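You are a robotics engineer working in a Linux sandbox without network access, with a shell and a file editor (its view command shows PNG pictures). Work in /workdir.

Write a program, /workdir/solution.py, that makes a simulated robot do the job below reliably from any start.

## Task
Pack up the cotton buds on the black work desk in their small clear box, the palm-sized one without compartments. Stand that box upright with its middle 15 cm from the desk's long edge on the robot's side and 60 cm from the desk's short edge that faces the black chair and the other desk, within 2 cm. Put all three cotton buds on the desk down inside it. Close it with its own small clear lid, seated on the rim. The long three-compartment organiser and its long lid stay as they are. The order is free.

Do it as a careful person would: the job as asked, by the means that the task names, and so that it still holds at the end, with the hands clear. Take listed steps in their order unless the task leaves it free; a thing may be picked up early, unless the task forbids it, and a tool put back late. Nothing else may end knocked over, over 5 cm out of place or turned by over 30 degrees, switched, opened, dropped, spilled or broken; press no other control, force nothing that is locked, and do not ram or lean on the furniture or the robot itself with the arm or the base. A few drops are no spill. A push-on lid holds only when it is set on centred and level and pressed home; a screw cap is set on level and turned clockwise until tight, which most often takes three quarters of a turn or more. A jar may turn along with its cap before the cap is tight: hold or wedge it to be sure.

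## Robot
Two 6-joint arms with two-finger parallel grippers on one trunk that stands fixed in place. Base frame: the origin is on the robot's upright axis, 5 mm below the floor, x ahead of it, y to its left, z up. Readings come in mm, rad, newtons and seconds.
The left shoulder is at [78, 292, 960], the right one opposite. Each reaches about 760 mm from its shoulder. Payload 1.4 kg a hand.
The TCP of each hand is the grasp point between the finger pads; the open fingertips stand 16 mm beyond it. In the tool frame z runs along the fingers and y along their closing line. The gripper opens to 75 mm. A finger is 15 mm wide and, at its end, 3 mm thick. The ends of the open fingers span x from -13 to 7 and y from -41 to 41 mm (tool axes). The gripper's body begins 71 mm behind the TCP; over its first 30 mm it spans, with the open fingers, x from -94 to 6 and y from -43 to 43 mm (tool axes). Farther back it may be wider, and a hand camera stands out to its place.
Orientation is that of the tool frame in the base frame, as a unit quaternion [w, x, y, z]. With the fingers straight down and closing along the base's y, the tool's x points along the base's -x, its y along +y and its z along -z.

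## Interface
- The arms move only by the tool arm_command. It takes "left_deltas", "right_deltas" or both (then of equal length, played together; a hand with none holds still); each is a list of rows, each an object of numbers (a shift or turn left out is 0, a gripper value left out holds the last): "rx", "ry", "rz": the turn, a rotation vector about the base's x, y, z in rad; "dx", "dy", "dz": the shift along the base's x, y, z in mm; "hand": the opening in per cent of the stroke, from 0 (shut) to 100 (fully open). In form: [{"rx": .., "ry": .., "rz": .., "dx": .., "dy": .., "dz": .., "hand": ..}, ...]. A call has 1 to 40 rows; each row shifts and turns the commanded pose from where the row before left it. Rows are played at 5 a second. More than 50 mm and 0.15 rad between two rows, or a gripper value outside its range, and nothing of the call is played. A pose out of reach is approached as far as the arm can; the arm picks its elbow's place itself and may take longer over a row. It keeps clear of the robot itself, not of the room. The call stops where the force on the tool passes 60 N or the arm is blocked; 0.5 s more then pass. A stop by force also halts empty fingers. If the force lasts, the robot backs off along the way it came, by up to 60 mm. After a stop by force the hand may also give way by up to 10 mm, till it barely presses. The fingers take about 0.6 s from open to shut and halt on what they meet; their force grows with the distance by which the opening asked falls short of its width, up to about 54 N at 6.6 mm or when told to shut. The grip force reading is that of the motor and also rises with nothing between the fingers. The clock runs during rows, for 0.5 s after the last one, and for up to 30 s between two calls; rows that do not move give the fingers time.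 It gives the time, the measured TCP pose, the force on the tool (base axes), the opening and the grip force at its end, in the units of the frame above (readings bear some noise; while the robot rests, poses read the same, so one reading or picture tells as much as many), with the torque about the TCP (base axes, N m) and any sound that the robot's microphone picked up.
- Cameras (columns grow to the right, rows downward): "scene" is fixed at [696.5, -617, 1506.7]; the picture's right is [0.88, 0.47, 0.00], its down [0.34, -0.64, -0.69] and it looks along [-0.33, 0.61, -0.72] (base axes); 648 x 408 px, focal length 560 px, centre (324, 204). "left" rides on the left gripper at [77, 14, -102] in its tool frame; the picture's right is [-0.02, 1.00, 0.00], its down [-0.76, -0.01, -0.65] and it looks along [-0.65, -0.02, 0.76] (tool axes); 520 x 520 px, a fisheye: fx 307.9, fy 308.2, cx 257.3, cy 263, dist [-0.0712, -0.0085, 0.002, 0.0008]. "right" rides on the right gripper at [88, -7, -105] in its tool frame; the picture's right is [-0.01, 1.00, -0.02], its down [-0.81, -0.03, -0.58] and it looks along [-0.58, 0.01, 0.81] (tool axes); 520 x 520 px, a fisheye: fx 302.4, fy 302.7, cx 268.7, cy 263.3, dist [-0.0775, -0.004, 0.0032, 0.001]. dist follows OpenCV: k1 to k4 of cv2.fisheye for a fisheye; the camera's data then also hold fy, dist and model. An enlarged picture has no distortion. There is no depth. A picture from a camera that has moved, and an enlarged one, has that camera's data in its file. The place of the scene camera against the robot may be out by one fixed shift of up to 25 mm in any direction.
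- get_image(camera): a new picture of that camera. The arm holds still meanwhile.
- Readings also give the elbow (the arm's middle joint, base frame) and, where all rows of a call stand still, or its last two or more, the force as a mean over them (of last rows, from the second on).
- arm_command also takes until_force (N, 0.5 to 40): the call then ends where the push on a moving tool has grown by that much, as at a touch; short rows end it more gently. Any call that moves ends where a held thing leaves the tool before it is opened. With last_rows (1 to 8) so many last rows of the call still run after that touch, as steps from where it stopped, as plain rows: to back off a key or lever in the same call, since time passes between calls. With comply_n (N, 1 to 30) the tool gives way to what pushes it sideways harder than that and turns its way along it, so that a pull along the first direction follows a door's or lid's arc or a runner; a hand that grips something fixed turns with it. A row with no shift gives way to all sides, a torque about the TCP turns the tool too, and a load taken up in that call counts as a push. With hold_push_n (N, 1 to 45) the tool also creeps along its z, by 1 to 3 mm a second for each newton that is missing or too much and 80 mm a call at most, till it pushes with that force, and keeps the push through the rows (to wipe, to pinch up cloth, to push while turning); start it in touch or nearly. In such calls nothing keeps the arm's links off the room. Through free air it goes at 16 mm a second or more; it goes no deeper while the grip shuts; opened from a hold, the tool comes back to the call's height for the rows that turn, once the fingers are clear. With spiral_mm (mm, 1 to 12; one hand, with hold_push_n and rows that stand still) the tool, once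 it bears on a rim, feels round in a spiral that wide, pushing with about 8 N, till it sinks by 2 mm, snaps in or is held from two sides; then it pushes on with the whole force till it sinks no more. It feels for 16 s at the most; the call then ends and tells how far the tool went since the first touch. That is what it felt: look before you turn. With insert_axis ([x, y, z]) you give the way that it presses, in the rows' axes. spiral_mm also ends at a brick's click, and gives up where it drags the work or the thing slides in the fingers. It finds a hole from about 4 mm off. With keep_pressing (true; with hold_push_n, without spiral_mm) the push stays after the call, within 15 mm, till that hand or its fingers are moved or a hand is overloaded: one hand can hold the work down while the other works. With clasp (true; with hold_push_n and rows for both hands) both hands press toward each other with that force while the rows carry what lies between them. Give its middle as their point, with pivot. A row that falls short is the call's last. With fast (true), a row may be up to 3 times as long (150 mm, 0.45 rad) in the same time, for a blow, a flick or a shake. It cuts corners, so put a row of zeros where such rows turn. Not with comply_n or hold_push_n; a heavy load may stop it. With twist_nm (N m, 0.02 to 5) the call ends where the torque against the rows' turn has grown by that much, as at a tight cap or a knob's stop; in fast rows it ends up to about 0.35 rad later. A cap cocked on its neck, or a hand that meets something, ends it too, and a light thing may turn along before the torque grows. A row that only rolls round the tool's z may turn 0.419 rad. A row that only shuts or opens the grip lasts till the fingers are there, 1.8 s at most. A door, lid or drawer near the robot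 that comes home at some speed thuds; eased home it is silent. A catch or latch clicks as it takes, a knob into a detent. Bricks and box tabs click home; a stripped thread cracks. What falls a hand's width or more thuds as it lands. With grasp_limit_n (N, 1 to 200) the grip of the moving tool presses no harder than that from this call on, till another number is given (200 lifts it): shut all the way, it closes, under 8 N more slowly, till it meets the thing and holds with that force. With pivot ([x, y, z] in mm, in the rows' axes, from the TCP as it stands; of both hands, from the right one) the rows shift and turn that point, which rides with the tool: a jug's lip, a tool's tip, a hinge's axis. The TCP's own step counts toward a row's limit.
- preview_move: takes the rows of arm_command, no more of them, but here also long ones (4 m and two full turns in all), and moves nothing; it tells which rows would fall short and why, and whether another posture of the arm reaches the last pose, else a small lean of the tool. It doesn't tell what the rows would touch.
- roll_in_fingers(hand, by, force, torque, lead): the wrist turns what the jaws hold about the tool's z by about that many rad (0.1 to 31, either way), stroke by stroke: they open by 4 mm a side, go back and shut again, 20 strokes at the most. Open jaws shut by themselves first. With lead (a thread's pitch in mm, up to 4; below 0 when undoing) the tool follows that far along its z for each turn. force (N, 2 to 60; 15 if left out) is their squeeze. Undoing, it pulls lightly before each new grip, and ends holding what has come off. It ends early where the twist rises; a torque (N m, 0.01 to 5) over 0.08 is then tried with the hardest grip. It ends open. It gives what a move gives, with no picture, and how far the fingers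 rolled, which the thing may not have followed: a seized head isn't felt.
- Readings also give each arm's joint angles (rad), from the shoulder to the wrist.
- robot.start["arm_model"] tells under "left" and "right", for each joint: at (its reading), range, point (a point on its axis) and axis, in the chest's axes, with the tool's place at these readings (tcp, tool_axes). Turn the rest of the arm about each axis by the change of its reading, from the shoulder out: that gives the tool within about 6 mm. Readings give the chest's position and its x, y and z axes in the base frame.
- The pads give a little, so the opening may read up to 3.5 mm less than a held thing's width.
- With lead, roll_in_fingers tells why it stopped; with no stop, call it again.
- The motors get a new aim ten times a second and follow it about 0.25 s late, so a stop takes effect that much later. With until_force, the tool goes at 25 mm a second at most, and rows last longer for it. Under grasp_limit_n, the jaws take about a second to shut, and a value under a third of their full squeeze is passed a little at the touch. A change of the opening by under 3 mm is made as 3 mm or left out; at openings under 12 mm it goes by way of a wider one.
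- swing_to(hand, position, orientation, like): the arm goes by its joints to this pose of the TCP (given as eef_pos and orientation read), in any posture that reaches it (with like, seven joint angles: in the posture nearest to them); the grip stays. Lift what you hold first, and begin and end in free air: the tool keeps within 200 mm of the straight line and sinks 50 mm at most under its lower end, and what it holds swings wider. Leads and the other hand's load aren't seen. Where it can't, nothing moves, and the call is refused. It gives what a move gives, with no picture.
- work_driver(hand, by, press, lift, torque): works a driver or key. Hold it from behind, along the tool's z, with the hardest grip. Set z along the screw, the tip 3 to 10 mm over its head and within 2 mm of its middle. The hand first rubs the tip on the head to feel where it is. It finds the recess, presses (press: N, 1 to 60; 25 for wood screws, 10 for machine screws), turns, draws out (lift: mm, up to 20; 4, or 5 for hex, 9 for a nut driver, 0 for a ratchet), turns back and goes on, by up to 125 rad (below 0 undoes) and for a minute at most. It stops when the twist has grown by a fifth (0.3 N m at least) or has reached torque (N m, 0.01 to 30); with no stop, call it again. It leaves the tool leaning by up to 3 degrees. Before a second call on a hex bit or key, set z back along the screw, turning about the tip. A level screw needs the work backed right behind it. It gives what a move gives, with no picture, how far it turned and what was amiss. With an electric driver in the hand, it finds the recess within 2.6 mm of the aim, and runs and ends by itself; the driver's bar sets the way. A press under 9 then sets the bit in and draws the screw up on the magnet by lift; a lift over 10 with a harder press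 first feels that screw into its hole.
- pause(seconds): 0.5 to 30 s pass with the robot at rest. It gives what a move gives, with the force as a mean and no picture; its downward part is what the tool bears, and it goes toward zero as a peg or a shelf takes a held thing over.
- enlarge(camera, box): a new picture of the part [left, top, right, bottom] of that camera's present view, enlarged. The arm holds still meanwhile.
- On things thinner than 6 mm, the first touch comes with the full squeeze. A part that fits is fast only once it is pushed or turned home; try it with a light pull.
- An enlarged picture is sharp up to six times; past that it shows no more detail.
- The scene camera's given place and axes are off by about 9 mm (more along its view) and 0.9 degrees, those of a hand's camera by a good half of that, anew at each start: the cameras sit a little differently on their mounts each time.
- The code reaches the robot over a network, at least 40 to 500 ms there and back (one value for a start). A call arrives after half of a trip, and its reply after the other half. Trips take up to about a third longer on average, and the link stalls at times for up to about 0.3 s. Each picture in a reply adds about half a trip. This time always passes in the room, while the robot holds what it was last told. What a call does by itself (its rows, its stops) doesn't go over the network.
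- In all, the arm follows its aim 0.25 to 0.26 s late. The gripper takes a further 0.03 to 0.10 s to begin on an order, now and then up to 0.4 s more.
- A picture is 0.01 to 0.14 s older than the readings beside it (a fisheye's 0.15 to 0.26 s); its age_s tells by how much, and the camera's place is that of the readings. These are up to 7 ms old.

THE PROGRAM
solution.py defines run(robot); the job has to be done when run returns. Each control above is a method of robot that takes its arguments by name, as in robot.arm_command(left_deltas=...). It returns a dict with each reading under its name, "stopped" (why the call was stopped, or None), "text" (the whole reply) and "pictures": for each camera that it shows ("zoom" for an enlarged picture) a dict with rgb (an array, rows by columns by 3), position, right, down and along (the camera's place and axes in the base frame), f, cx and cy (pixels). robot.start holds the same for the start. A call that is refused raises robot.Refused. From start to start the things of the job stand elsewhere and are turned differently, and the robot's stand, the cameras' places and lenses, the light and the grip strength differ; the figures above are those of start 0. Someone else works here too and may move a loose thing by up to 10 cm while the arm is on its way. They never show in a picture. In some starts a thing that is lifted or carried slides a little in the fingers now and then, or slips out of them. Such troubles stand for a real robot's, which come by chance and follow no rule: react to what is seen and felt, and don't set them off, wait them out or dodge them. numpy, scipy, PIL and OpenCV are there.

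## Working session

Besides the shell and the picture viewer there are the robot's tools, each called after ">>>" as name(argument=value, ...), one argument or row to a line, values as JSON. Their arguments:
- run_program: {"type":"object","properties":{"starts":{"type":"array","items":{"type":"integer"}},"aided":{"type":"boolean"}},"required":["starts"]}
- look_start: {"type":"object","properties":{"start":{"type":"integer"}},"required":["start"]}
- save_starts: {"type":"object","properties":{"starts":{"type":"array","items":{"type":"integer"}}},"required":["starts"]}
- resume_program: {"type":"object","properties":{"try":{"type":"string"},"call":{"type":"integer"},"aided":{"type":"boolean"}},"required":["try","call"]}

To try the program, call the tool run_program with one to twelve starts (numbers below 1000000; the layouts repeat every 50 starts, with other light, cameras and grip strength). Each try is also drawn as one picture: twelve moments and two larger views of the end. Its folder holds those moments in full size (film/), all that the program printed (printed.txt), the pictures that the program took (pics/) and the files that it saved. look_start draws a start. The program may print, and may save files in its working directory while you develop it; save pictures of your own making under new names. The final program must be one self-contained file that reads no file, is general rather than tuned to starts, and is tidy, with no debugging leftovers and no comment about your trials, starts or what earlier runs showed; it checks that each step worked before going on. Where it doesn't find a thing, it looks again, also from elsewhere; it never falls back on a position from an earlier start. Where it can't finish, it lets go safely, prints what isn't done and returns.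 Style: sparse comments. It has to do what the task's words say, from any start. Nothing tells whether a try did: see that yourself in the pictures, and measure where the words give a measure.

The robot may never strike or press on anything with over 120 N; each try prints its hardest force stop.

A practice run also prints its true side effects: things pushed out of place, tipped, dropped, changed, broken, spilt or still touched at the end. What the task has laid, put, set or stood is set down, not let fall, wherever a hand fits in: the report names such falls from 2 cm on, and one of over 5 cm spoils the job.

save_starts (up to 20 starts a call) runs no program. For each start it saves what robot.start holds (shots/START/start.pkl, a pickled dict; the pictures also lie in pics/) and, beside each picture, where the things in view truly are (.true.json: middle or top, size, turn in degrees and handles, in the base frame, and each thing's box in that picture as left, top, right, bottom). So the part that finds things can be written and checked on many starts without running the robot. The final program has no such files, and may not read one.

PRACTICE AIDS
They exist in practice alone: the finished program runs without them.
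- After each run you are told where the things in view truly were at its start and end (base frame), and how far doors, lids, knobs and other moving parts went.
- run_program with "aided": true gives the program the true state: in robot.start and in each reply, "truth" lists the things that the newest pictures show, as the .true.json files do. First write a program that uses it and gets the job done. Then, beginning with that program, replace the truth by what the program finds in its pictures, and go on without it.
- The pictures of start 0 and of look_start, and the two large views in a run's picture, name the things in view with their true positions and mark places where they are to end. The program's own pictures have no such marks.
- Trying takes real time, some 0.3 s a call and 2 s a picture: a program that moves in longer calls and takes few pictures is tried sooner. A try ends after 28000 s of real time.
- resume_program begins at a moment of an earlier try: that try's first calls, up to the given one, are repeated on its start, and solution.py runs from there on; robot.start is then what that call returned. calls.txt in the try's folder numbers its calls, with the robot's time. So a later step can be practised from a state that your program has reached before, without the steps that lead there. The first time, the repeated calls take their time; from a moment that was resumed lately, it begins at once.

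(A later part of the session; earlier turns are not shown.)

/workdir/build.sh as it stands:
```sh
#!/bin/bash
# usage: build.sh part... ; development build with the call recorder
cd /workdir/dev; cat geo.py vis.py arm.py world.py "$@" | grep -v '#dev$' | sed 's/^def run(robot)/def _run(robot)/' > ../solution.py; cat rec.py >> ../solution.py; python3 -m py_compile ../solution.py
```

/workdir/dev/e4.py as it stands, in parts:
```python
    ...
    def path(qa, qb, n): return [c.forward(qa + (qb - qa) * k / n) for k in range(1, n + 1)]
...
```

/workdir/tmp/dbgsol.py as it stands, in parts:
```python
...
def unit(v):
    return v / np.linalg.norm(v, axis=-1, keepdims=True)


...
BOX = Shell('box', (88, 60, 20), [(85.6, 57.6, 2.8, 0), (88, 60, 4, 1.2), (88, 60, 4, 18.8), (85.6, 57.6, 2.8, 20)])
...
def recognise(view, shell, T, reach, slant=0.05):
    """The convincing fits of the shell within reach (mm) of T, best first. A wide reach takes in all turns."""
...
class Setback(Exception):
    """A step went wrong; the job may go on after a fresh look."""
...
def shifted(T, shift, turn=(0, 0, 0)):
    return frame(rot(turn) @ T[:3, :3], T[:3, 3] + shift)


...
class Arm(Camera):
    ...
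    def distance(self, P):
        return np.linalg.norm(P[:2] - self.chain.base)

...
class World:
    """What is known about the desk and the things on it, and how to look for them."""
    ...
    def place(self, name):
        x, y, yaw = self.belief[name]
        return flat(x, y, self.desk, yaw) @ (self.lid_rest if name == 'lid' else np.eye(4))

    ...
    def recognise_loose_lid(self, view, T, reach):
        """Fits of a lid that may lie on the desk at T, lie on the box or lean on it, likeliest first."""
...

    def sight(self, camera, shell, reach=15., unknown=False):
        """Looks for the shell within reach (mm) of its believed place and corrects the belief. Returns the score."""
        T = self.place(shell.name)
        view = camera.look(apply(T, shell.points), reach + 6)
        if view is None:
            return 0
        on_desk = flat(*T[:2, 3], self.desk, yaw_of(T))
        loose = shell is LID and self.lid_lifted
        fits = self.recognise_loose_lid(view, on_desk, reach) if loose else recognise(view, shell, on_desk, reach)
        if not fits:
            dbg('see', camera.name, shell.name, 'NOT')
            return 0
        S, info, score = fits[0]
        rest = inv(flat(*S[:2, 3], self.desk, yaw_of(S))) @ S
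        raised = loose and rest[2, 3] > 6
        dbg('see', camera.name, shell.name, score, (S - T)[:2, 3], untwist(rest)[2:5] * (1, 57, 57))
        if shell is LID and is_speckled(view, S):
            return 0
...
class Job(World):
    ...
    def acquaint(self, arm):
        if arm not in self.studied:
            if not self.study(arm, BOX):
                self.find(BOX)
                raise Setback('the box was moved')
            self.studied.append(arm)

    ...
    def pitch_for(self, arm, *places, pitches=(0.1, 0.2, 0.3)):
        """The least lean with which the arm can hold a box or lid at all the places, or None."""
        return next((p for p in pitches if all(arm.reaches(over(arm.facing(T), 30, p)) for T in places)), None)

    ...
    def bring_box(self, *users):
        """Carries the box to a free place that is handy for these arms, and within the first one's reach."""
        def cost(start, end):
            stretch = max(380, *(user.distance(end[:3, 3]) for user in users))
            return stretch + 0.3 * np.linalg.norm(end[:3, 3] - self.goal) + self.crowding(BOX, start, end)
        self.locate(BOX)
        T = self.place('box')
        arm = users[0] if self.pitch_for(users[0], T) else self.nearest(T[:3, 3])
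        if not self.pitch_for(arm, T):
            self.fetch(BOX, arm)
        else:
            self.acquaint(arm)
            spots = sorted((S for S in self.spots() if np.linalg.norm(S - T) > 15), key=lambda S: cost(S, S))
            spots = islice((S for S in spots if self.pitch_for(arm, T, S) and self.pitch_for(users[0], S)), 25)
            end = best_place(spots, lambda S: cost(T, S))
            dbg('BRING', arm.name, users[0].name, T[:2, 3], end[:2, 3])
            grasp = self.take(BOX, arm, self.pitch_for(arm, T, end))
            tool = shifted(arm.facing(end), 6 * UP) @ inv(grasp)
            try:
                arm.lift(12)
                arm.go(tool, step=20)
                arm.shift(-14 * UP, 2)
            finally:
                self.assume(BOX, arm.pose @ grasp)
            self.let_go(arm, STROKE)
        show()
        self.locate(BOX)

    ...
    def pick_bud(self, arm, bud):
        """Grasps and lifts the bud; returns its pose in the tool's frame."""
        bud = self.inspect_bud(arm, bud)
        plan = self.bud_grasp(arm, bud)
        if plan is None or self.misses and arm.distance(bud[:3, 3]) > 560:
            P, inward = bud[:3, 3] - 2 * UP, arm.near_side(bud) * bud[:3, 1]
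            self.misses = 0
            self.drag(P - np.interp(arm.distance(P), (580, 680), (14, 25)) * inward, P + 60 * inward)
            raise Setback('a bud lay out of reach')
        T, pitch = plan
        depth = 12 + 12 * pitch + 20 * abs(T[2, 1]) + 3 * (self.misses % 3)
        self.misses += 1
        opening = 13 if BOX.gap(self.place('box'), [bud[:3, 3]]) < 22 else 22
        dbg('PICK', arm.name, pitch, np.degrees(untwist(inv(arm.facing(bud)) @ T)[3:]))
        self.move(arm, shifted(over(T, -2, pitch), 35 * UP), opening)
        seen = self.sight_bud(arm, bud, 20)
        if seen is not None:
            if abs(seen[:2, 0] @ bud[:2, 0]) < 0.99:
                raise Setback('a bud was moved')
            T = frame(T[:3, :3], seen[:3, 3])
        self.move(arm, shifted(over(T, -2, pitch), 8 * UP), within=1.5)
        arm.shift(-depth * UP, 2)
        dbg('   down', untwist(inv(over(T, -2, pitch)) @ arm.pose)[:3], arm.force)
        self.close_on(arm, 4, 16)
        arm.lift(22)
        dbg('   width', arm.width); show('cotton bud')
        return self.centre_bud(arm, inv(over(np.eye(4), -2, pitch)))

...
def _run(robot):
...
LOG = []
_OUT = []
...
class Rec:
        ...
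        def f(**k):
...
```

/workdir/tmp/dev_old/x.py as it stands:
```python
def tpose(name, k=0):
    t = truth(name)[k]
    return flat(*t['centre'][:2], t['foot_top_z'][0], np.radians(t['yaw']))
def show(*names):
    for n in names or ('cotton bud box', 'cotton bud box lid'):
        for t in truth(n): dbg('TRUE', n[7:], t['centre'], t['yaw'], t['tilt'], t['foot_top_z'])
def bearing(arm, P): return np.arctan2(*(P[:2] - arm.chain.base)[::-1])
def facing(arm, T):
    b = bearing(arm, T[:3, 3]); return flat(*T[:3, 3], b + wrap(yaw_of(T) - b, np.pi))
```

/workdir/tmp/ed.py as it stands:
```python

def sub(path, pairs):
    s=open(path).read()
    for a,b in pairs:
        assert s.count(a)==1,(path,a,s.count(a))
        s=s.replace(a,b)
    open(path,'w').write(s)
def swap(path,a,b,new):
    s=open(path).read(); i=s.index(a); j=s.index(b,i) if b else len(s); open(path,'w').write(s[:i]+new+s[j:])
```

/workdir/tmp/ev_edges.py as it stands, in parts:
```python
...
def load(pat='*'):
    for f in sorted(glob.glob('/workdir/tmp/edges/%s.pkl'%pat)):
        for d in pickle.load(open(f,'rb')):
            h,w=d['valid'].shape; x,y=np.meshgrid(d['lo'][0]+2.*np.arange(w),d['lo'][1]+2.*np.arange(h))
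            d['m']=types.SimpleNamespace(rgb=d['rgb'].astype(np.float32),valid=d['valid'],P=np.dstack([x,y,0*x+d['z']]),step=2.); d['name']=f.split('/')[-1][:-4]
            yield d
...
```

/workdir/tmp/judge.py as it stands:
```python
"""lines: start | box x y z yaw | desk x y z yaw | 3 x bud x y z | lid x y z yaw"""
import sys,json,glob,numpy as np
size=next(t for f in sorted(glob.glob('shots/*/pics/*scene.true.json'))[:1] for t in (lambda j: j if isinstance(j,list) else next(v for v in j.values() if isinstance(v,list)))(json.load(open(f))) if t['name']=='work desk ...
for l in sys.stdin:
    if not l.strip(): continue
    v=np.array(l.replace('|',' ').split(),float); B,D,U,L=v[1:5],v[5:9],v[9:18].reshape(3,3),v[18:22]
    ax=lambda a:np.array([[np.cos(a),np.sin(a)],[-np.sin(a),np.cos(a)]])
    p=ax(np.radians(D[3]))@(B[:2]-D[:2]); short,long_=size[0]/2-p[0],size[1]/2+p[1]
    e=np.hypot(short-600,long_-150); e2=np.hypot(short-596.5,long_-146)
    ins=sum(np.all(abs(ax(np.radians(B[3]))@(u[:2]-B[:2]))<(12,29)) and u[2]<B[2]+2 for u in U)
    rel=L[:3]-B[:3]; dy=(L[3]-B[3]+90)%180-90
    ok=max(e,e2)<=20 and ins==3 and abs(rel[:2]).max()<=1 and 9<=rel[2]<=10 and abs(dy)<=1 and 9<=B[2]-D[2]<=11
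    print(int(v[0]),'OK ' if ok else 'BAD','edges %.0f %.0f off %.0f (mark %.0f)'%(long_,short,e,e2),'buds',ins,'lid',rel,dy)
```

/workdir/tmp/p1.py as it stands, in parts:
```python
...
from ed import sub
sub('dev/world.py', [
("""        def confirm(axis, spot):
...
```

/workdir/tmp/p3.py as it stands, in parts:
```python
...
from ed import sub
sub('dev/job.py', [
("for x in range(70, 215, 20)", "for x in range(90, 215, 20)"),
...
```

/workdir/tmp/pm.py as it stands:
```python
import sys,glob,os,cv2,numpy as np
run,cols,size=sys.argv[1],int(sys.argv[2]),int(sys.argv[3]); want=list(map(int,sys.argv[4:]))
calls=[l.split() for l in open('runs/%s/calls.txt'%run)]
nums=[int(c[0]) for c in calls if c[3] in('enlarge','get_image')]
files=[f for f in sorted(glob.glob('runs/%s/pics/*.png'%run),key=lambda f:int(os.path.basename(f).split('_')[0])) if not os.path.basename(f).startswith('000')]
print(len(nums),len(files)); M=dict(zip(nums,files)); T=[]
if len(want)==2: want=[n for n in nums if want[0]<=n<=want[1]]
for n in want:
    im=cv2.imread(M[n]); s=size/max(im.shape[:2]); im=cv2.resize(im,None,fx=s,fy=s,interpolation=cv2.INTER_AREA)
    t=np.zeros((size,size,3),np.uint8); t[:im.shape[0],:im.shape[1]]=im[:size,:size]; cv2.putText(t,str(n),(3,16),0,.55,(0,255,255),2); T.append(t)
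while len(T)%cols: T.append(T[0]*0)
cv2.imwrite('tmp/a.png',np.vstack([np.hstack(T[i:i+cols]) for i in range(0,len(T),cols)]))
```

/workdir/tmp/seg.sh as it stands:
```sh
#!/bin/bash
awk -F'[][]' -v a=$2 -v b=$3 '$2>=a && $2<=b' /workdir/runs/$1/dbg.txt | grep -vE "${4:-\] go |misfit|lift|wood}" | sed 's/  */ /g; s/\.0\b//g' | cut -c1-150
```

```bash
cd /workdir && python3 - <<'EOF'
import sys; sys.path.insert(0,'tmp')
from ed import sub
sub('dev/job.py',[
("""        if plan is None or self.misses and arm.distance(bud[:3, 3]) > 560:
""","""        if (plan is None or self.misses) and arm.distance(bud[:3, 3]) > 560:
"""),
("""            raise Setback('a bud lay out of reach')
        T, pitch = plan
""","""            raise Setback('a bud lay out of reach')
        if plan is None:
            raise Setback('the box lay out of reach')
        T, pitch = plan
"""),
("""        self.acquaint(arm)
        self.worker, self.lost_at = arm, buds[k][:3, 3]
""","""        self.acquaint(arm)
        if not self.pitch_for(arm, self.place('box')):
            return False
        self.worker, self.lost_at = arm, buds[k][:3, 3]
""")])
sub('dev/world.py',[
("""    def sight(self, camera, shell, reach=15., unknown=False):
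""","""    def recognise_on_desk(self, camera, view, shell, T, reach):
        \"\"\"Fits of the shell near T, best first. An arm that is not calibrated yet tries the box at several depths.\"\"\"
        unsure = shell is BOX and camera not in self.studied + [self.scene]
        starts = [shifted(T, nearer * unit(view.eye - T[:3, 3])) for nearer in ((0, 20, 40, -20) if unsure else (0,))]
        return sorted((fit for S in starts for fit in recognise(view, shell, S, reach)), key=lambda fit: -fit[2])

    def sight(self, camera, shell, reach=15., unknown=False):
"""),
("""        fits = self.recognise_loose_lid(view, on_desk, reach) if loose else recognise(view, shell, on_desk, reach)
""","""        fits = (self.recognise_loose_lid(view, on_desk, reach) if loose
                else self.recognise_on_desk(camera, view, shell, on_desk, reach))
""")])
EOF
./build.sh x.py job.py && cp solution.py tmp/dbgsol.py && cat > tmp/r3.py <<'EOF'
import sys,pickle; sys.path.insert(0,'/workdir/tmp')
import dbgsol as S, numpy as np, cv2, time
cv2.setNumThreads(1)
rows=[]
def rod(self,camera,view,shell,T,reach):
    unsure = shell is S.BOX and camera not in self.studied + [self.scene]
    F=[S.recognise(view,shell,S.shifted(T,n*S.unit(view.eye-T[:3,3])),reach) for n in ((0,20,40,-20) if unsure else (0,))]
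    fits=sorted(sum(F,[]),key=lambda f:-f[2])
    if unsure: rows.append('%s%d:%s d%s'%(camera.name[0],len(S.LOG)-1,'/'.join('%.0f'%(100*f[0][2]) if f else '-' for f in F), '%.0f'%np.linalg.norm((F[0][0][0]-fits[0][0])[:3,3]) if F[0] else '-'))
    return fits
S.World.recognise_on_desk=rod
for r in sys.argv[1:]:
    log=pickle.load(open('runs/%s/log.pkl'%r,'rb')); del rows[:],S.LOG[:],S._OUT[:]
    try: S._run(S.Rec(None,log[:26]))
    except S.EndOfLog: pass
    e=[l for l in S._OUT if 'misfit' in l and 'err' in l]
    print(r,' '.join(rows),' '.join(e[-1].split('err')[1].split()) if e else '',flush=True)
EOF
time python3 tmp/r3.py 136_start1028 136_start1032; python3 tmp/pseudo.py 135_start1028 runs/136_start1028/log.pkl 59 | grep -E 'see|moved|SETB' | cut -c1-120
```

```text
136_start1028 r17:63/88/86/66 d30 r19:89/89/-/89 d0 r21:85/-/-/55 d0 r23:87/-/-/60 d0 r25:87/-/-/70 d0 [-0.36 2.91 -2.25 -0.38]
136_start1032 r17:72/-/-/72 d0 r19:76/-/-/57 d0 r21:73/-/-/49 d0 r23:77/-/-/61 d0 r25:79/-/-/63 d0 [-2.1 4.19 -1.69 -0.78]
[17] see right box 0.88 [0.22 2.97] [10.71  1.49 -2.02]
[19] see right box 0.89 [0.2  0.05] [ 0.61  0.3  -0.11]
[21] see right box 0.85 [-3.01 -0.55] [-1.2   0.56  0.33]
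[23] see right box 0.89 [ 0.86 -1.38] [0.22 1.06 0.13]
[25] see right box 0.89 [0.08 0.78] [ 0.14 -0.4   0.12]
[36] see scene box 0.79 [17.56  1.15] [ 4.61  0.6  -0.43]
[39] see right lid NOT
[41] see right lid 0.83 [-0.34 -1.45] [-0.46  0.42  0.44]
[43] see right box NOT
[45] see right box NOT
[47] see right box NOT
[53] see scene box 0.79 [ 0.53 -0.16] [ 0.65  0.27 -0.13]
[56] see right box NOT
[58] see right box NOT
[60] see right box NOT
[62] see right box NOT
[64] see right box NOT
real	0m40.343s
user	0m40.195s
sys	0m0.196s
```

```bash
cd /workdir && L=$(ls -d runs/{071,072,122,124,125,133}_* | sed 's#runs/##'); echo "$L" | awk 'NR%2' > tmp/c1.txt; echo "$L" | awk 'NR%2==0' > tmp/c2.txt; export OMP_NUM_THREADS=1 OPENBLAS_NUM_THREADS=1; (timeout 560 python3 tmp/r3.py $(cat tmp/c1.txt) > tmp/o1.txt 2>&1 &); timeout 560 python3 tmp/r3.py $(cat tmp/c2.txt) > tmp/o2.txt 2>&1; sleep 5; cat tmp/o1.txt tmp/o2.txt | wc -l; cat tmp/o1.txt tmp/o2.txt | grep -E ' d([3-9]|[1-9][0-9]|-)' | cut -c1-200; python3 - <<'EOF'
import re,numpy as np
E=[]
for l in open('/workdir/tmp/o1.txt').readlines()+open('/workdir/tmp/o2.txt').readlines():
    m=re.search(r'\[(.*)\]',l)
    if m: E.append(list(map(float,m.group(1).split())))
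E=np.array(E); print(len(E),abs(E).max(0),E.std(0))
EOF
```

```text
52
071_start255 r17:72/-/-/72 d0 r19:61/62/61/- d5 r21:68/68/-/64 d0 r23:88/88/-/52 d0 r25:88/88/-/88 d0 [ 1.64 -2.43 -3. -1.3 ]
124_start587 r17:73/67/-/73 d1 r19:65/58/-/66 d2 r21:64/58/-/56 d0 r23:-/68/68/- d- r25:64/71/71/- d19 
124_start589 r17:92/-/-/92 d0 r19:92/92/-/92 d0 r21:90/-/-/61 d0 r23:89/-/-/63 d0 r25:-/-/-/- d- [-2.26 1.52 -3.28 0.65]
125_start598 r17:89/89/-/64 d0 r19:90/90/-/90 d0 r21:91/90/-/54 d0 r23:90/90/-/68 d0 r25:-/-/-/- d- [-4.25 3.55 -1.95 -0.54]
125_start625 l17:-/-/-/- d- l19:66/66/-/- d0 l21:-/-/-/- d- r24:92/-/-/92 d0 [ 1.53 0.71 -3.4 1.49]
071_start263 r17:79/79/-/78 d0 r19:78/78/-/78 d0 r21:68/68/-/66 d4 r23:91/91/-/91 d0 r25:91/91/-/91 d0 [ 1.38 -0.49 -1.76 0.31]
072_start324 r17:70/70/-/69 d0 r19:67/67/-/57 d4 r21:83/82/-/82 d0 r23:90/-/-/90 d0 r25:92/92/-/92 d0 [-1.39 0.81 -2.41 -1.61]
072_start328 r17:-/-/-/67 d- r19:79/79/-/59 d0 r21:83/-/-/66 d0 r23:75/-/-/75 d0 r25:79/-/-/58 d0 [-2.45 2.45 -2.29 -0.44]
122_start690 r17:-/53/-/- d- r19:-/48/-/- d- r21:-/51/-/- d- r23:57/57/-/- d0 r25:62/-/-/- d0 [ 3.06 0.76 -2.39 -0.3 ]
124_start588 r17:65/57/-/- d0 r19:67/67/-/- d0 r21:-/57/-/- d- r23:79/79/-/44 d0 r25:82/82/-/51 d0 [ 0.93 2.53 -1.89 -0.59]
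125_start597 r17:64/62/-/56 d0 r19:70/-/-/69 d0 r21:65/46/-/65 d0 r23:-/-/-/- d- r25:-/-/-/66 d- 
125_start599 r17:76/75/-/71 d0 r19:78/78/-/- d0 r21:63/68/-/46 d3 r23:91/90/-/- d0 r25:91/91/-/92 d0 [-3.62 -1.14 -0.36 -0.98]
125_start641 l17:-/-/-/- d- l19:73/-/-/73 d0 l21:68/-/-/60 d0 l23:-/-/-/- d- l25:-/-/-/- d- 
49 [4.51 8.67 3.65 2.62] [2.08953687 2.65014191 1.0337548  0.7328961 ]
```

```bash
cd /workdir && cat > tmp/r4.py <<'EOF'
import sys,pickle; sys.path.insert(0,'/workdir/tmp')
import dbgsol as S
for r in sys.argv[2:]:
    log=pickle.load(open('runs/%s/log.pkl'%r,'rb')); del S.LOG[:],S._OUT[:]
    try: S._run(S.Rec(None,log[:int(sys.argv[1])]))
    except S.EndOfLog: pass
    print(r,[(t['name'][-3:],t['centre'][:2]) for t in log[0][2].get('truth',[]) if 'box' in t['name']])
    print(' '.join(' '.join(l.split()).split(' [',1)[0] if 'see' in l else ' '.join(l.split()) for l in S._OUT if any(k in l for k in('see','cand','rival','rim','moved','SETB','REPLAY'))))
EOF
python3 tmp/r4.py 36 124_start587 125_start625 125_start597 125_start641
```

```text
124_start587 [('box', [451.0, -53.0]), ('lid', [629.0, -64.0])]
[15] cand scene box 0.79 [ 712.5 -322.5] 96.0 [17] see right box 0.73 [17] rival 0.87 [19] see right box 0.66 [19] rival 0.75 [21] see right box 0.64 [21] rival 0.67 [21] cand scene box 0.69 [667.5 -77.5] 162.0 [23] see right box 0.68 [23] rival 0.75 [25] see right box 0.71 [25] rival 0.85 [27] see right box 0.7 [27] rival 0.85 [27] cand scene box 0.5 [482.5 -72.5] 168.0 [27] cand scene box 0.43 [325. 382.5] 177.0 [29] cand right box 0.98 [470. -50.] 174.0 [31] see right box 0.92 [31] rival 0.85 [31] rim 0.27 [33] see right box 0.91 [33] moved 6.51 [35] see right box 0.86 [35] moved 5.43
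125_start625 [('box', [502.0, -128.0]), ('lid', [704.0, 41.0])]
[15] cand scene box 0.95 [672.5 55. ] 129.0 [17] see left box NOT [19] see left box 0.66 [19] rival 0.73 [21] see left box NOT [21] cand scene box 0.95 [ 455. -120.] 0.0 [24] see right box 0.92 [24] rival 0.63 [24] rim 0.18 [26] see right box 0.92 [28] see right box 0.85 [28] moved 40.4 [30] see right box 0.9 [32] see right box 0.91
125_start597 [('box', [383.0, -296.0]), ('lid', [535.0, -239.0])]
[15] cand scene box 0.98 [ 534.8 -220. ] 162.0 [17] see right box 0.64 [17] rival 0.82 [19] see right box 0.7 [19] rival 0.83 [21] see right box 0.65 [21] rival 0.81 [21] cand scene box 0.69 [ 669.8 -315. ] 99.0 [23] see right box NOT [25] see right box 0.66 [25] rival 0.65 [25] rim 0.01 [27] see right box 0.61 [27] rival 0.64 [27] cand scene box 0.54 [ 687.3 -312.5] 102.0 [29] see right box NOT [31] see right box 0.65 [31] rival 0.65 [31] rim 0.0 [33] see right box 0.62 [33] rival 0.66 [33] cand scene box 0.54 [757.3 -12.5] 78.0 [35] see right box NOT
125_start641 [('box', [416.0, -212.0]), ('lid', [632.0, 1.0])]
[15] cand scene box 0.71 [605.9 37.5] 57.0 [17] see left box NOT [19] see left box 0.73 [19] rival 0.85 [21] see left box 0.68 [21] rival 0.76 [21] cand scene box 0.52 [665.9 437.5] 138.0 [23] see left box NOT [25] see left box NOT [27] see left box NOT [27] cand scene box 0.5 [ 743.4 -302.5] 108.0 [27] cand scene box 0.49 [683.4 422.5] 135.0 [30] cand right box 0.95 [ 412.5 -215. ] 9.0 [32] see right box 0.78 [32] rival 0.61 [32] rim 0.16 [34] see right box 0.75
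```

```bash
cd /workdir && tmp/seg.sh 124_start587 29 52 'go |fit [0-9.]* [0-9]'; python3 dev/final.py && python3 -m py_compile solution.py && cp solution.py dev/tidy137.py && diff dev/tidy134.py solution.py; awk 'length>120' solution.py | wc -l; ls runs | sed 's/.*start//' | sort -n | uniq | tail -50 | tr '\n' ' '
```

```text
[29] cand right box 0.98 [470. -50.] 174
[31] see right box 0.92 [-4.19 19.24] [10.05 -3.54 4.46]
[31] rival 0.85
[31] rim 0.27
[31] misfit 2.76 err [ 3.46 12.76 2.18 0.44]
[33] see right box 0.91 [ 9.83 -1.8 ] [-0.31 -1.22 1.74]
[33] moved 6.51
[33] misfit 1.43 err [11.14 9.01 1.07 0.2 ]
[35] see right box 0.86 [-9.54 3.07] [-1.27 -0.32 1.19]
[35] moved 5.41
[35] misfit 1.39 err [ 0.72 10.84 0.36 0.37]
[37] see right box 0.9 [ 5.12 -5.04] [-2.18 -0.12 0.87]
[37] misfit 3.34 err [ 1.42 6.59 -0.51 0.87]
[39] see right box 0.88 [ 4.95 -0.55] [ 0.22 -0.16 -0.06]
[39] misfit 2.96 err [ 2.23 6.52 -0.58 -0.38]
[41] edge 0 True 0.69 goal err [ -7.3 -15.92]
[41] edge 1 True 0.36 goal err [-7.94 3.24]
[43] edge 1 True 0.93 goal err [-5.79 0.7 ]
[45] edge 0 True 0.07 goal err [-5.7 0.7]
[48] edge 0 True 0.39 goal err [-4.37 0.46]
[50] see scene box 0.62 [ 37.4 -14.12] [8.42 0.79 1.04]
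[50] misfit 1.94 err [ 4.35 5.92 -0.71 -0.61]
[51] cand scene lid 0.76 [632.5 -62.5] 162
930a931,936
>     def recognise_on_desk(self, camera, view, shell, T, reach):
>         """Fits of the shell near T, best first. An arm that is not calibrated yet tries the box at several depths."""
>         unsure = shell is BOX and camera not in self.studied + [self.scene]
>         starts = [shifted(T, nearer * unit(view.eye - T[:3, 3])) for nearer in ((0, 20, 40, -20) if unsure else (0,))]
>         return sorted((fit for S in starts for fit in recognise(view, shell, S, reach)), key=lambda fit: -fit[2])
> 
939c945,946
<         fits = self.recognise_loose_lid(view, on_desk, reach) if loose else recognise(view, shell, on_desk, reach)
---
>         fits = (self.recognise_loose_lid(view, on_desk, reach) if loose
>                 else self.recognise_on_desk(camera, view, shell, on_desk, reach))
1329c1336
<         if plan is None or self.misses and arm.distance(bud[:3, 3]) > 560:
---
>         if (plan is None or self.misses) and arm.distance(bud[:3, 3]) > 560:
1333a1341,1342
>         if plan is None:
>             raise Setback('the box lay out of reach')
1413a1423,1424
>         if not self.pitch_for(arm, self.place('box')):
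>             return False
0
643 646 648 650 651 657 663 664 672 674 690 691 696 741 791 800 822 825 826 827 833 836 841 842 843 844 1002 1003 1004 1005 1006 1007 1008 1009 1010 1011 1012 1014 1015 1016 1017 1018 1019 1020 1021 1028 1029 1030 1032 1041 
```

```bash
cd /workdir && cat > tmp/r135.txt <<'EOF'
1015 442 119 753 8 | 646 149 743 -86 | 441 107 749 436 133 749 437 120 749 | 442 119 763 8
1016 487 122 769 10 | 697 145 759 -86 | 482 122 765 487 98 765 485 109 765 | 487 122 779 10
1017 433 107 759 10 | 639 141 749 -84 | 430 98 755 425 130 755 429 109 755 | 433 106 768 -170
1018 500 125 769 3 | 708 151 759 -86 | 496 133 765 497 107 765 496 120 765 | 501 125 779 -177
1019 487 38 768 -7 | 696 48 758 -89 | 484 19 764 486 43 764 483 33 764 | 487 38 778 -7
1020 480 6 769 -58 | 690 -3 759 -95 | 462 -10 765 482 3 765 475 -2 765 | 480 6 778 122
1021 490 27 768 2 | 699 34 758 -93 | 488 19 764 485 44 764 487 32 764 | 490 28 777 -178
1029 456 84 755 2 | 660 112 745 -84 | 453 65 751 451 90 751 452 78 751 | 456 83 765 -178
1030 520 37 763 -63 | 726 54 753 -90 | 514 29 759 524 34 759 502 23 759 | 520 37 772 -63
1041 533 20 762 4 | 738 45 752 -89 | 529 19 758 527 43 758 528 32 758 | 533 20 771 4
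EOF
python3 tmp/judge.py < tmp/r135.txt
```

```text
1015 OK  edges 150 591 off 9 (mark 7) buds 3 lid [ 0.  0. 10.] 0.0
1016 OK  edges 145 598 off 5 (mark 2) buds 3 lid [ 0.  0. 10.] 0.0
1017 OK  edges 148 594 off 6 (mark 3) buds 3 lid [ 0. -1.  9.] 0.0
1018 OK  edges 147 595 off 6 (mark 2) buds 3 lid [ 1.  0. 10.] 0.0
1019 OK  edges 147 600 off 3 (mark 4) buds 3 lid [ 0.  0. 10.] 0.0
1020 OK  edges 146 597 off 5 (mark 1) buds 3 lid [0. 0. 9.] 0.0
1021 OK  edges 148 589 off 12 (mark 8) buds 3 lid [0. 1. 9.] 0.0
1029 OK  edges 150 600 off 0 (mark 5) buds 3 lid [ 0. -1. 10.] 0.0
1030 OK  edges 150 590 off 10 (mark 8) buds 3 lid [0. 0. 9.] 0.0
1041 OK  edges 151 585 off 15 (mark 12) buds 3 lid [0. 0. 9.] 0.0
```

```bash
cd /workdir && cmp solution.py dev/tidy137.py && echo tidy
```

```text
tidy
```

>>> run_program(
  starts=[1028,1032,1022,1023,1024,1025,1026,1027,1031,1033,1034,1035],
)

```text
start 1028: the program ran to its end; ended at 1034 s after 461 calls; force stops 0; side effects: none; picture: runs/137_start1028/film.png
truly, at the start (base frame, mm): cotton bud box middle [524.0, -59.0, 769.0], turned 2.0 degrees; work desk top [719.0, 25.0, 759.0], turned -92.0 degrees; cotton bud middle [463.0, 207.0, 761.0], turned 115.0 degrees; cotton bud middle [420.0, 58.0, 761.0], turned -23.0 degrees; cotton bud middle [644.0, 276.0, 761.0], turned -120.0 degrees; cotton bud box lid middle [689.0, -66.0, 764.0], turned -83.0 degrees
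truly, at the end (base frame, mm): cotton bud box middle [453.0, -43.0, 769.0], turned -3.0 degrees; work desk top [719.0, 25.0, 759.0], turned -92.0 degrees; cotton bud middle [452.0, -33.0, 765.0], turned 177.0 degrees; cotton bud middle [450.0, -50.0, 765.0], turned -2.0 degrees; cotton bud middle [597.0, 327.0, 761.0], turned 172.0 degrees; cotton bud box lid middle [689.0, -66.0, 764.0], turned -83.0 degrees; practice tile middle [649.0, 364.0, 764.0], turned 17.0 degrees; sixty second key middle [698.0, 480.0, 849.0], slid to -0.0 (shut 0.0, open 2.0)
truly, parts that move: sixty second key slides from 0 (shut) to 2 (open) mm: -0 at the start, -0 to -0 on the way, -0 at the end; thirty second key slides from 0 (shut) to 2 (open) mm: -0 at the start, -0 to -0 on the way, -0 at the end
Stopped, as the bud is not in the fingers. Not done: putting the buds in; closing the box; standing the box at its place

start 1032: the program ran to its end; ended at 754 s after 269 calls; force stops 0; side effects: none; picture: runs/137_start1032/film.png
truly, at the start (base frame, mm): cotton bud box middle [453.0, -89.0, 753.0], turned 1.0 degrees; work desk top [739.0, 105.0, 743.0], turned -89.0 degrees; cotton bud middle [396.0, 123.0, 745.0], turned 9.0 degrees; cotton bud middle [466.0, 5.0, 745.0], turned -138.0 degrees; cotton bud middle [506.0, 331.0, 745.0], turned 95.0 degrees; cotton bud box lid middle [677.0, -94.0, 748.0], turned 60.0 degrees
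truly, at the end (base frame, mm): cotton bud box middle [533.0, 87.0, 753.0], turned -5.0 degrees; work desk top [739.0, 105.0, 743.0], turned -89.0 degrees; cotton bud middle [529.0, 90.0, 749.0], turned -4.0 degrees; cotton bud middle [530.0, 80.0, 749.0], turned 176.0 degrees; cotton bud middle [529.0, 64.0, 749.0], turned -5.0 degrees; cotton bud box lid middle [533.0, 88.0, 763.0], turned -5.0 degrees; sixty second key middle [691.0, 559.0, 833.0], slid to -0.0 (shut 0.0, open 2.0)
truly, parts that move: sixty second key slides from 0 (shut) to 2 (open) mm: -0 at the start, -0 to -0 on the way, -0 at the end; thirty second key slides from 0 (shut) to 2 (open) mm: -0 at the start, -0 to -0 on the way, -0 at the end

start 1022: the program ran to its end; ended at 709 s after 244 calls; force stops 0; side effects: none; picture: runs/137_start1022/film.png
truly, at the start (base frame, mm): cotton bud box middle [439.0, -20.0, 762.0], turned -4.0 degrees; work desk top [720.0, 57.0, 752.0], turned -90.0 degrees; cotton bud middle [573.0, 230.0, 754.0], turned 45.0 degrees; cotton bud middle [509.0, -61.0, 754.0], turned 90.0 degrees; cotton bud middle [465.0, 264.0, 754.0], turned 101.0 degrees; cotton bud box lid middle [596.0, -145.0, 757.0], turned 66.0 degrees; practice tile middle [643.0, 389.0, 757.0], turned 17.0 degrees
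truly, at the end (base frame, mm): cotton bud box middle [517.0, 46.0, 762.0], turned -3.0 degrees; work desk top [720.0, 57.0, 752.0], turned -90.0 degrees; cotton bud middle [512.0, 40.0, 758.0], turned -2.0 degrees; cotton bud middle [512.0, 23.0, 758.0], turned -2.0 degrees; cotton bud middle [514.0, 54.0, 758.0], turned 177.0 degrees; cotton bud box lid middle [517.0, 47.0, 772.0], turned -3.0 degrees; sixty second key middle [682.0, 512.0, 842.0], slid to -0.0 (shut 0.0, open 2.0); practice tile middle [643.0, 389.0, 757.0], turned 17.0 degrees
truly, parts that move: sixty second key slides from 0 (shut) to 2 (open) mm: -0 at the start, -0 to -0 on the way, -0 at the end; thirty second key slides from 0 (shut) to 2 (open) mm: -0 at the start, -0 to -0 on the way, -0 at the end

start 1023: the program ran to its end; ended at 801 s after 296 calls; force stops 0; side effects: none; picture: runs/137_start1023/film.png
truly, at the start (base frame, mm): cotton bud box middle [506.0, -165.0, 757.0], turned 9.0 degrees; work desk top [710.0, 134.0, 747.0], turned -85.0 degrees; cotton bud middle [494.0, 344.0, 749.0], turned -92.0 degrees; cotton bud middle [487.0, -61.0, 749.0], turned -89.0 degrees; cotton bud middle [591.0, 332.0, 749.0], turned 36.0 degrees; cotton bud box lid middle [640.0, -64.0, 752.0], turned 15.0 degrees
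truly, at the end (base frame, mm): cotton bud box middle [505.0, 104.0, 757.0], turned 1.0 degrees; work desk top [710.0, 134.0, 747.0], turned -85.0 degrees; cotton bud middle [501.0, 81.0, 753.0], turned 179.0 degrees; cotton bud middle [501.0, 107.0, 753.0], turned -176.0 degrees; cotton bud middle [501.0, 95.0, 753.0], turned 1.0 degrees; cotton bud box lid middle [505.0, 104.0, 767.0], turned 1.0 degrees; practice tile middle [574.0, 462.0, 752.0], turned -52.0 degrees; sixty second key middle [632.0, 584.0, 837.0], slid to -0.0 (shut 0.0, open 2.0)
truly, parts that move: sixty second key slides from 0 (shut) to 2 (open) mm: -0 at the start, -0 to -0 on the way, -0 at the end; thirty second key slides from 0 (shut) to 2 (open) mm: -0 at the start, -0 to -0 on the way, -0 at the end

start 1024: the program ran to its end; ended at 705 s after 276 calls; force stops 0; side effects: none; picture: runs/137_start1024/film.png
truly, at the start (base frame, mm): cotton bud box middle [410.0, -224.0, 755.0], turned -6.0 degrees; work desk top [713.0, 41.0, 745.0], turned -93.0 degrees; cotton bud middle [435.0, 33.0, 747.0], turned 104.0 degrees; cotton bud middle [408.0, -44.0, 747.0], turned -43.0 degrees; cotton bud middle [656.0, 44.0, 747.0], turned 113.0 degrees; cotton bud box lid middle [581.0, -101.0, 749.0], turned 51.0 degrees
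truly, at the end (base frame, mm): cotton bud box middle [508.0, 37.0, 755.0], turned -9.0 degrees; work desk top [713.0, 41.0, 745.0], turned -93.0 degrees; cotton bud middle [501.0, 22.0, 751.0], turned 172.0 degrees; cotton bud middle [505.0, 48.0, 751.0], turned -9.0 degrees; cotton bud middle [503.0, 36.0, 751.0], turned 171.0 degrees; cotton bud box lid middle [508.0, 38.0, 764.0], turned -9.0 degrees; practice tile middle [638.0, 381.0, 750.0], turned 3.0 degrees
truly, parts that move: sixty second key slides from 0 (shut) to 2 (open) mm: -0 at the start, -0 to -0 on the way, -0 at the end; thirty second key slides from 0 (shut) to 2 (open) mm: -0 at the start, -0 to -0 on the way, -0 at the end

start 1025: the program ran to its end; ended at 1185 s after 461 calls; force stops 0; side effects: none; picture: runs/137_start1025/film.png
truly, at the start (base frame, mm): cotton bud box middle [502.0, -128.0, 756.0], turned 1.0 degrees; work desk top [727.0, 146.0, 746.0], turned -87.0 degrees; cotton bud middle [378.0, 333.0, 748.0], turned -91.0 degrees; cotton bud middle [430.0, 154.0, 748.0], turned 67.0 degrees; cotton bud middle [645.0, 189.0, 748.0], turned 137.0 degrees; cotton bud box lid middle [704.0, 41.0, 750.0], turned 129.0 degrees
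truly, at the end (base frame, mm): cotton bud box middle [519.0, 126.0, 756.0], turned 14.0 degrees; work desk top [727.0, 146.0, 746.0], turned -87.0 degrees; cotton bud middle [510.0, 146.0, 752.0], turned -167.0 degrees; cotton bud middle [516.0, 120.0, 752.0], turned 12.0 degrees; cotton bud middle [513.0, 133.0, 752.0], turned -168.0 degrees; cotton bud box lid middle [519.0, 126.0, 765.0], turned -166.0 degrees; practice tile middle [631.0, 431.0, 751.0], turned -52.0 degrees; sixty second key middle [662.0, 598.0, 836.0], slid to -0.0 (shut 0.0, open 2.0)
truly, parts that move: sixty second key slides from 0 (shut) to 2 (open) mm: -0 at the start, -0 to -0 on the way, -0 at the end

start 1026: the program ran to its end; ended at 763 s after 261 calls; force stops 0; side effects: none; picture: runs/137_start1026/film.png
truly, at the start (base frame, mm): cotton bud box middle [455.0, -115.0, 756.0], turned 7.0 degrees; work desk top [733.0, 137.0, 746.0], turned -87.0 degrees; cotton bud middle [412.0, 125.0, 748.0], turned -49.0 degrees; cotton bud middle [424.0, 27.0, 748.0], turned 70.0 degrees; cotton bud middle [651.0, 297.0, 748.0], turned -64.0 degrees; cotton bud box lid middle [626.0, 28.0, 750.0], turned -115.0 degrees
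truly, at the end (base frame, mm): cotton bud box middle [525.0, 121.0, 756.0], turned 8.0 degrees; work desk top [733.0, 137.0, 746.0], turned -87.0 degrees; cotton bud middle [522.0, 114.0, 752.0], turned 8.0 degrees; cotton bud middle [518.0, 135.0, 752.0], turned 8.0 degrees; cotton bud middle [520.0, 123.0, 752.0], turned 8.0 degrees; cotton bud box lid middle [525.0, 121.0, 765.0], turned 9.0 degrees; sixty second key middle [671.0, 589.0, 836.0], slid to -0.0 (shut 0.0, open 2.0)
truly, parts that move: sixty second key slides from 0 (shut) to 2 (open) mm: -0 at the start, -0 to -0 on the way, -0 at the end

start 1027: the program ran to its end; ended at 1457 s after 555 calls; force stops 0; side effects: none; picture: runs/137_start1027/film.png
truly, at the start (base frame, mm): cotton bud box middle [520.0, -187.0, 769.0], turned 11.0 degrees; work desk top [729.0, 129.0, 760.0], turned -84.0 degrees; cotton bud middle [464.0, 349.0, 762.0], turned 126.0 degrees; cotton bud middle [386.0, 57.0, 762.0], turned 88.0 degrees; cotton bud middle [676.0, 253.0, 762.0], turned 48.0 degrees; cotton bud box lid middle [582.0, -16.0, 764.0], turned -17.0 degrees
truly, at the end (base frame, mm): cotton bud box middle [494.0, -122.0, 769.0], turned 1.0 degrees; work desk top [729.0, 129.0, 760.0], turned -84.0 degrees; cotton bud middle [493.0, -146.0, 766.0], turned -179.0 degrees; cotton bud middle [494.0, -125.0, 766.0], turned 1.0 degrees; cotton bud middle [495.0, -131.0, 766.0], turned 1.0 degrees; cotton bud box lid middle [500.0, -53.0, 764.0], turned 1.0 degrees; sixty second key middle [641.0, 577.0, 849.0], slid to -0.0 (shut 0.0, open 2.0); thirty second key middle [632.0, 660.0, 849.0], slid to -0.0 (shut 0.0, open 2.0); practice tile middle [663.0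, 465.0, 764.0], turned -9.0 degrees
truly, parts that move: sixty second key slides from 0 (shut) to 2 (open) mm: -0 at the start, -0 to -0 on the way, -0 at the end; thirty second key slides from 0 (shut) to 2 (open) mm: -0 at the start, -0 to -0 on the way, -0 at the end
Stopped, as the fingers missed the lid. Not done: closing the box; standing the box at its place

start 1031: the program ran to its end; ended at 665 s after 261 calls; force stops 0; side effects: none; picture: runs/137_start1031/film.png
truly, at the start (base frame, mm): cotton bud box middle [407.0, -239.0, 753.0], turned -3.0 degrees; work desk top [644.0, 76.0, 743.0], turned -92.0 degrees; cotton bud middle [354.0, 288.0, 745.0], turned -70.0 degrees; cotton bud middle [359.0, -135.0, 745.0], turned 155.0 degrees; cotton bud middle [502.0, 241.0, 745.0], turned 89.0 degrees; cotton bud box lid middle [533.0, -89.0, 747.0], turned -5.0 degrees; nail sticker sheet middle [642.0, -289.0, 743.0], its own corners [[618.0, -334.0, 743.0], [679.0, -325.0, 743.0], [666.0, -244.0, 743.0], [605.0, -253.0, 743.0]], 100% lying open; black bead pouch middle [732.0, -229.0, 750.0]; silver stud pouch middle [725.0, -79.0, 746.0]
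truly, at the end (base frame, mm): cotton bud box middle [435.0, 76.0, 753.0], turned -9.0 degrees; work desk top [644.0, 76.0, 743.0], turned -92.0 degrees; cotton bud middle [432.0, 78.0, 749.0], turned -7.0 degrees; cotton bud middle [427.0, 53.0, 749.0], turned 171.0 degrees; cotton bud middle [428.0, 63.0, 749.0], turned 172.0 degrees; cotton bud box lid middle [435.0, 76.0, 762.0], turned -9.0 degrees; sixty second key middle [618.0, 531.0, 833.0], slid to -0.0 (shut 0.0, open 2.0); practice tile middle [587.0, 407.0, 748.0], turned -65.0 degrees; thirty second key middle [621.0, 615.0, 833.0], slid to -0.0 (shut 0.0, open 2.0); nail lamp middle [654.0, 572.0, 787.0], turned -92.0 degrees
truly, parts that move: sixty second key slides from 0 (shut) to 2 (open) mm: -0 at the start, -0 to -0 on the way, -0 at the end; thirty second key slides from 0 (shut) to 2 (open) mm: -0 at the start, -0 to -0 on the way, -0 at the end

start 1033: the program ran to its end; ended at 540 s after 209 calls; force stops 0; side effects: none; picture: runs/137_start1033/film.png
truly, at the start (base frame, mm): cotton bud box middle [411.0, -165.0, 769.0], turned -9.0 degrees; work desk top [652.0, 44.0, 759.0], turned -95.0 degrees; cotton bud middle [353.0, 225.0, 761.0], turned -31.0 degrees; cotton bud middle [313.0, -27.0, 761.0], turned 25.0 degrees; cotton bud middle [514.0, 251.0, 761.0], turned 142.0 degrees; cotton bud box lid middle [568.0, -176.0, 764.0], turned 148.0 degrees; nail sticker sheet middle [628.0, -320.0, 760.0], its own corners [[602.0, -364.0, 759.0], [663.0, -358.0, 759.0], [655.0, -276.0, 759.0], [593.0, -282.0, 759.0]], 100% lying open; practice tile middle [641.0, 335.0, 764.0], turned 30.0 degrees
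truly, at the end (base frame, mm): cotton bud box middle [444.0, 55.0, 769.0], turned -14.0 degrees; work desk top [652.0, 44.0, 759.0], turned -95.0 degrees; cotton bud middle [436.0, 41.0, 765.0], turned -15.0 degrees; cotton bud middle [439.0, 52.0, 765.0], turned -13.0 degrees; cotton bud middle [441.0, 61.0, 765.0], turned 167.0 degrees; cotton bud box lid middle [444.0, 55.0, 779.0], turned 166.0 degrees; nail sticker sheet middle [628.0, -320.0, 760.0], its own corners [[602.0, -364.0, 759.0], [663.0, -358.0, 759.0], [655.0, -276.0, 759.0], [593.0, -282.0, 759.0]], 100% lying open; beige cloth middle [657.0, -467.0, 765.0], its own corners [[750.0, -394.0, 767.0], [742.0, -407.0, 770.0], [739.0, -432.0, 774.0], [747.0, -393.0, 764.0]], 26% lying open; practice tile middle [641.0, 335.0, 764.0], turned 30.0 degrees
truly, parts that move: sixty second key slides from 0 (shut) to 2 (open) mm: -0 at the start, -0 to -0 on the way, -0 at the end; thirty second key slides from 0 (shut) to 2 (open) mm: -0 at the start, -0 to -0 on the way, -0 at the end

start 1034: the program ran to its end; ended at 593 s after 204 calls; force stops 0; side effects: none; picture: runs/137_start1034/film.png
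truly, at the start (base frame, mm): cotton bud box middle [425.0, -51.0, 752.0], turned 7.0 degrees; work desk top [685.0, 58.0, 742.0], turned -86.0 degrees; cotton bud middle [406.0, 164.0, 744.0], turned 176.0 degrees; cotton bud middle [391.0, 63.0, 744.0], turned -81.0 degrees; cotton bud middle [550.0, 259.0, 744.0], turned 77.0 degrees; cotton bud box lid middle [535.0, -170.0, 746.0], turned 60.0 degrees; practice tile middle [656.0, 383.0, 747.0], turned 12.0 degrees; sixty second key middle [616.0, 509.0, 832.0], slid to -0.0 (shut 0.0, open 2.0)
truly, at the end (base frame, mm): cotton bud box middle [475.0, 33.0, 752.0], turned 1.0 degrees; work desk top [685.0, 58.0, 742.0], turned -86.0 degrees; cotton bud middle [471.0, 38.0, 748.0], turned -178.0 degrees; cotton bud middle [471.0, 8.0, 748.0], turned 1.0 degrees; cotton bud middle [470.0, 29.0, 748.0], turned 0.0 degrees; cotton bud box lid middle [475.0, 33.0, 761.0], turned 1.0 degrees; sixty second key middle [616.0, 509.0, 832.0], slid to -0.0 (shut 0.0, open 2.0); thirty second key middle [611.0, 592.0, 832.0], slid to -0.0 (shut 0.0, open 2.0); nail lamp middle [647.0, 553.0, 787.0], turned -86.0 degrees; practice tile middle [656.0, 383.0, 747.0], turned 12.0 degrees
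truly, parts that move: sixty second key slides from 0 (shut) to 2 (open) mm: -0 at the start, -0 to -0 on the way, -0 at the end; thirty second key slides from 0 (shut) to 2 (open) mm: -0 at the start, -0 to -0 on the way, -0 at the end

start 1035: the program ran to its end; ended at 696 s after 262 calls; force stops 0; side effects: none; picture: runs/137_start1035/film.png
truly, at the start (base frame, mm): cotton bud box middle [423.0, -140.0, 767.0], turned 1.0 degrees; work desk top [653.0, 101.0, 757.0], turned -85.0 degrees; cotton bud middle [319.0, 304.0, 759.0], turned 110.0 degrees; cotton bud middle [447.0, -55.0, 759.0], turned 35.0 degrees; cotton bud middle [532.0, 192.0, 759.0], turned -124.0 degrees; cotton bud box lid middle [611.0, 55.0, 762.0], turned -152.0 degrees
truly, at the end (base frame, mm): cotton bud box middle [446.0, 66.0, 767.0], turned 12.0 degrees; work desk top [653.0, 101.0, 757.0], turned -85.0 degrees; cotton bud middle [443.0, 68.0, 763.0], turned -168.0 degrees; cotton bud middle [437.0, 88.0, 763.0], turned 11.0 degrees; cotton bud middle [439.0, 80.0, 763.0], turned -171.0 degrees; cotton bud box lid middle [446.0, 66.0, 777.0], turned -168.0 degrees; sixty second key middle [572.0, 549.0, 847.0], slid to -0.0 (shut 0.0, open 2.0); nail lamp middle [602.0, 594.0, 802.0], turned -85.0 degrees; practice tile middle [615.0, 408.0, 762.0], turned -28.0 degrees
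truly, parts that move: sixty second key slides from 0 (shut) to 2 (open) mm: -0 at the start, -0 to -0 on the way, -0 at the end; thirty second key slides from 0 (shut) to 2 (open) mm: -0 at the start, -0 to -0 on the way, -0 at the end
```

```bash
cd /workdir && python3 tmp/pm.py 137_start1027 10 130 195 400
```

```text
170 170
```

View /workdir/tmp/a.png

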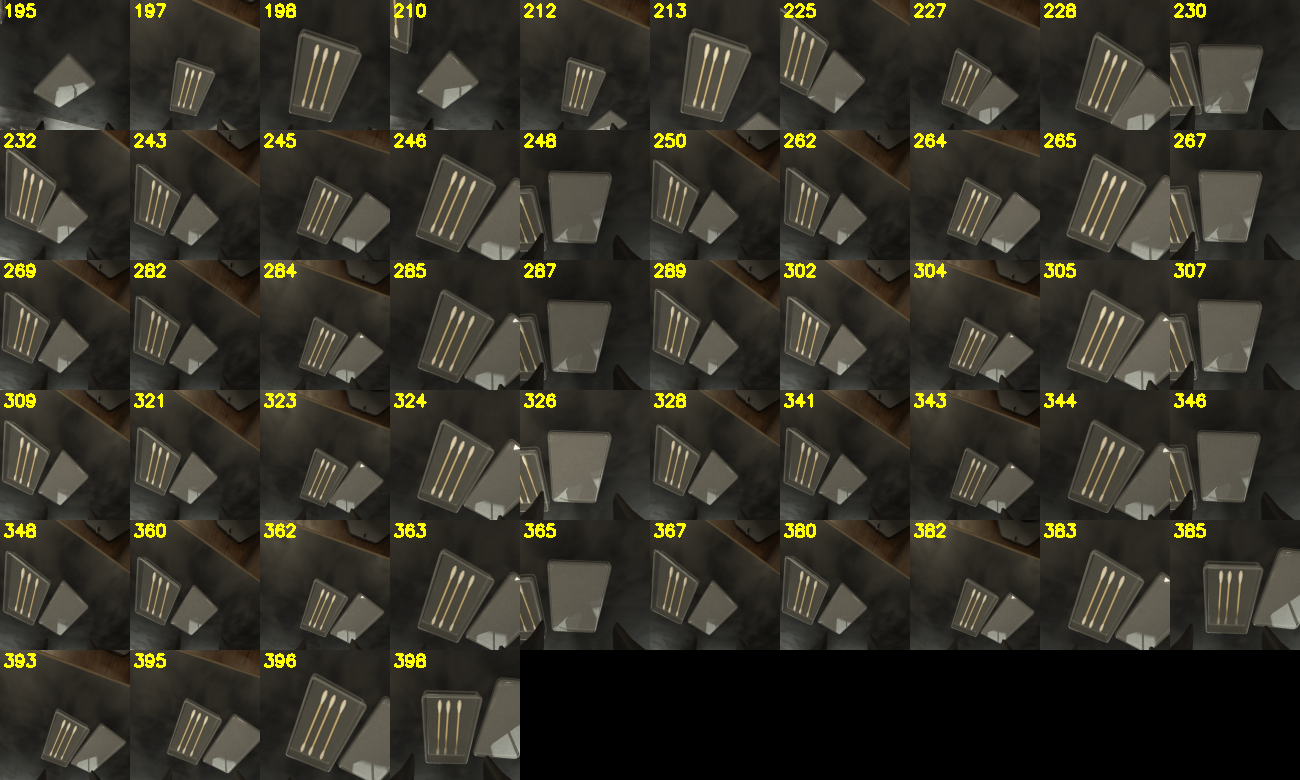

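```bash
cd /workdir && ./build.sh x.py job.py && echo built
```

```text
built
```

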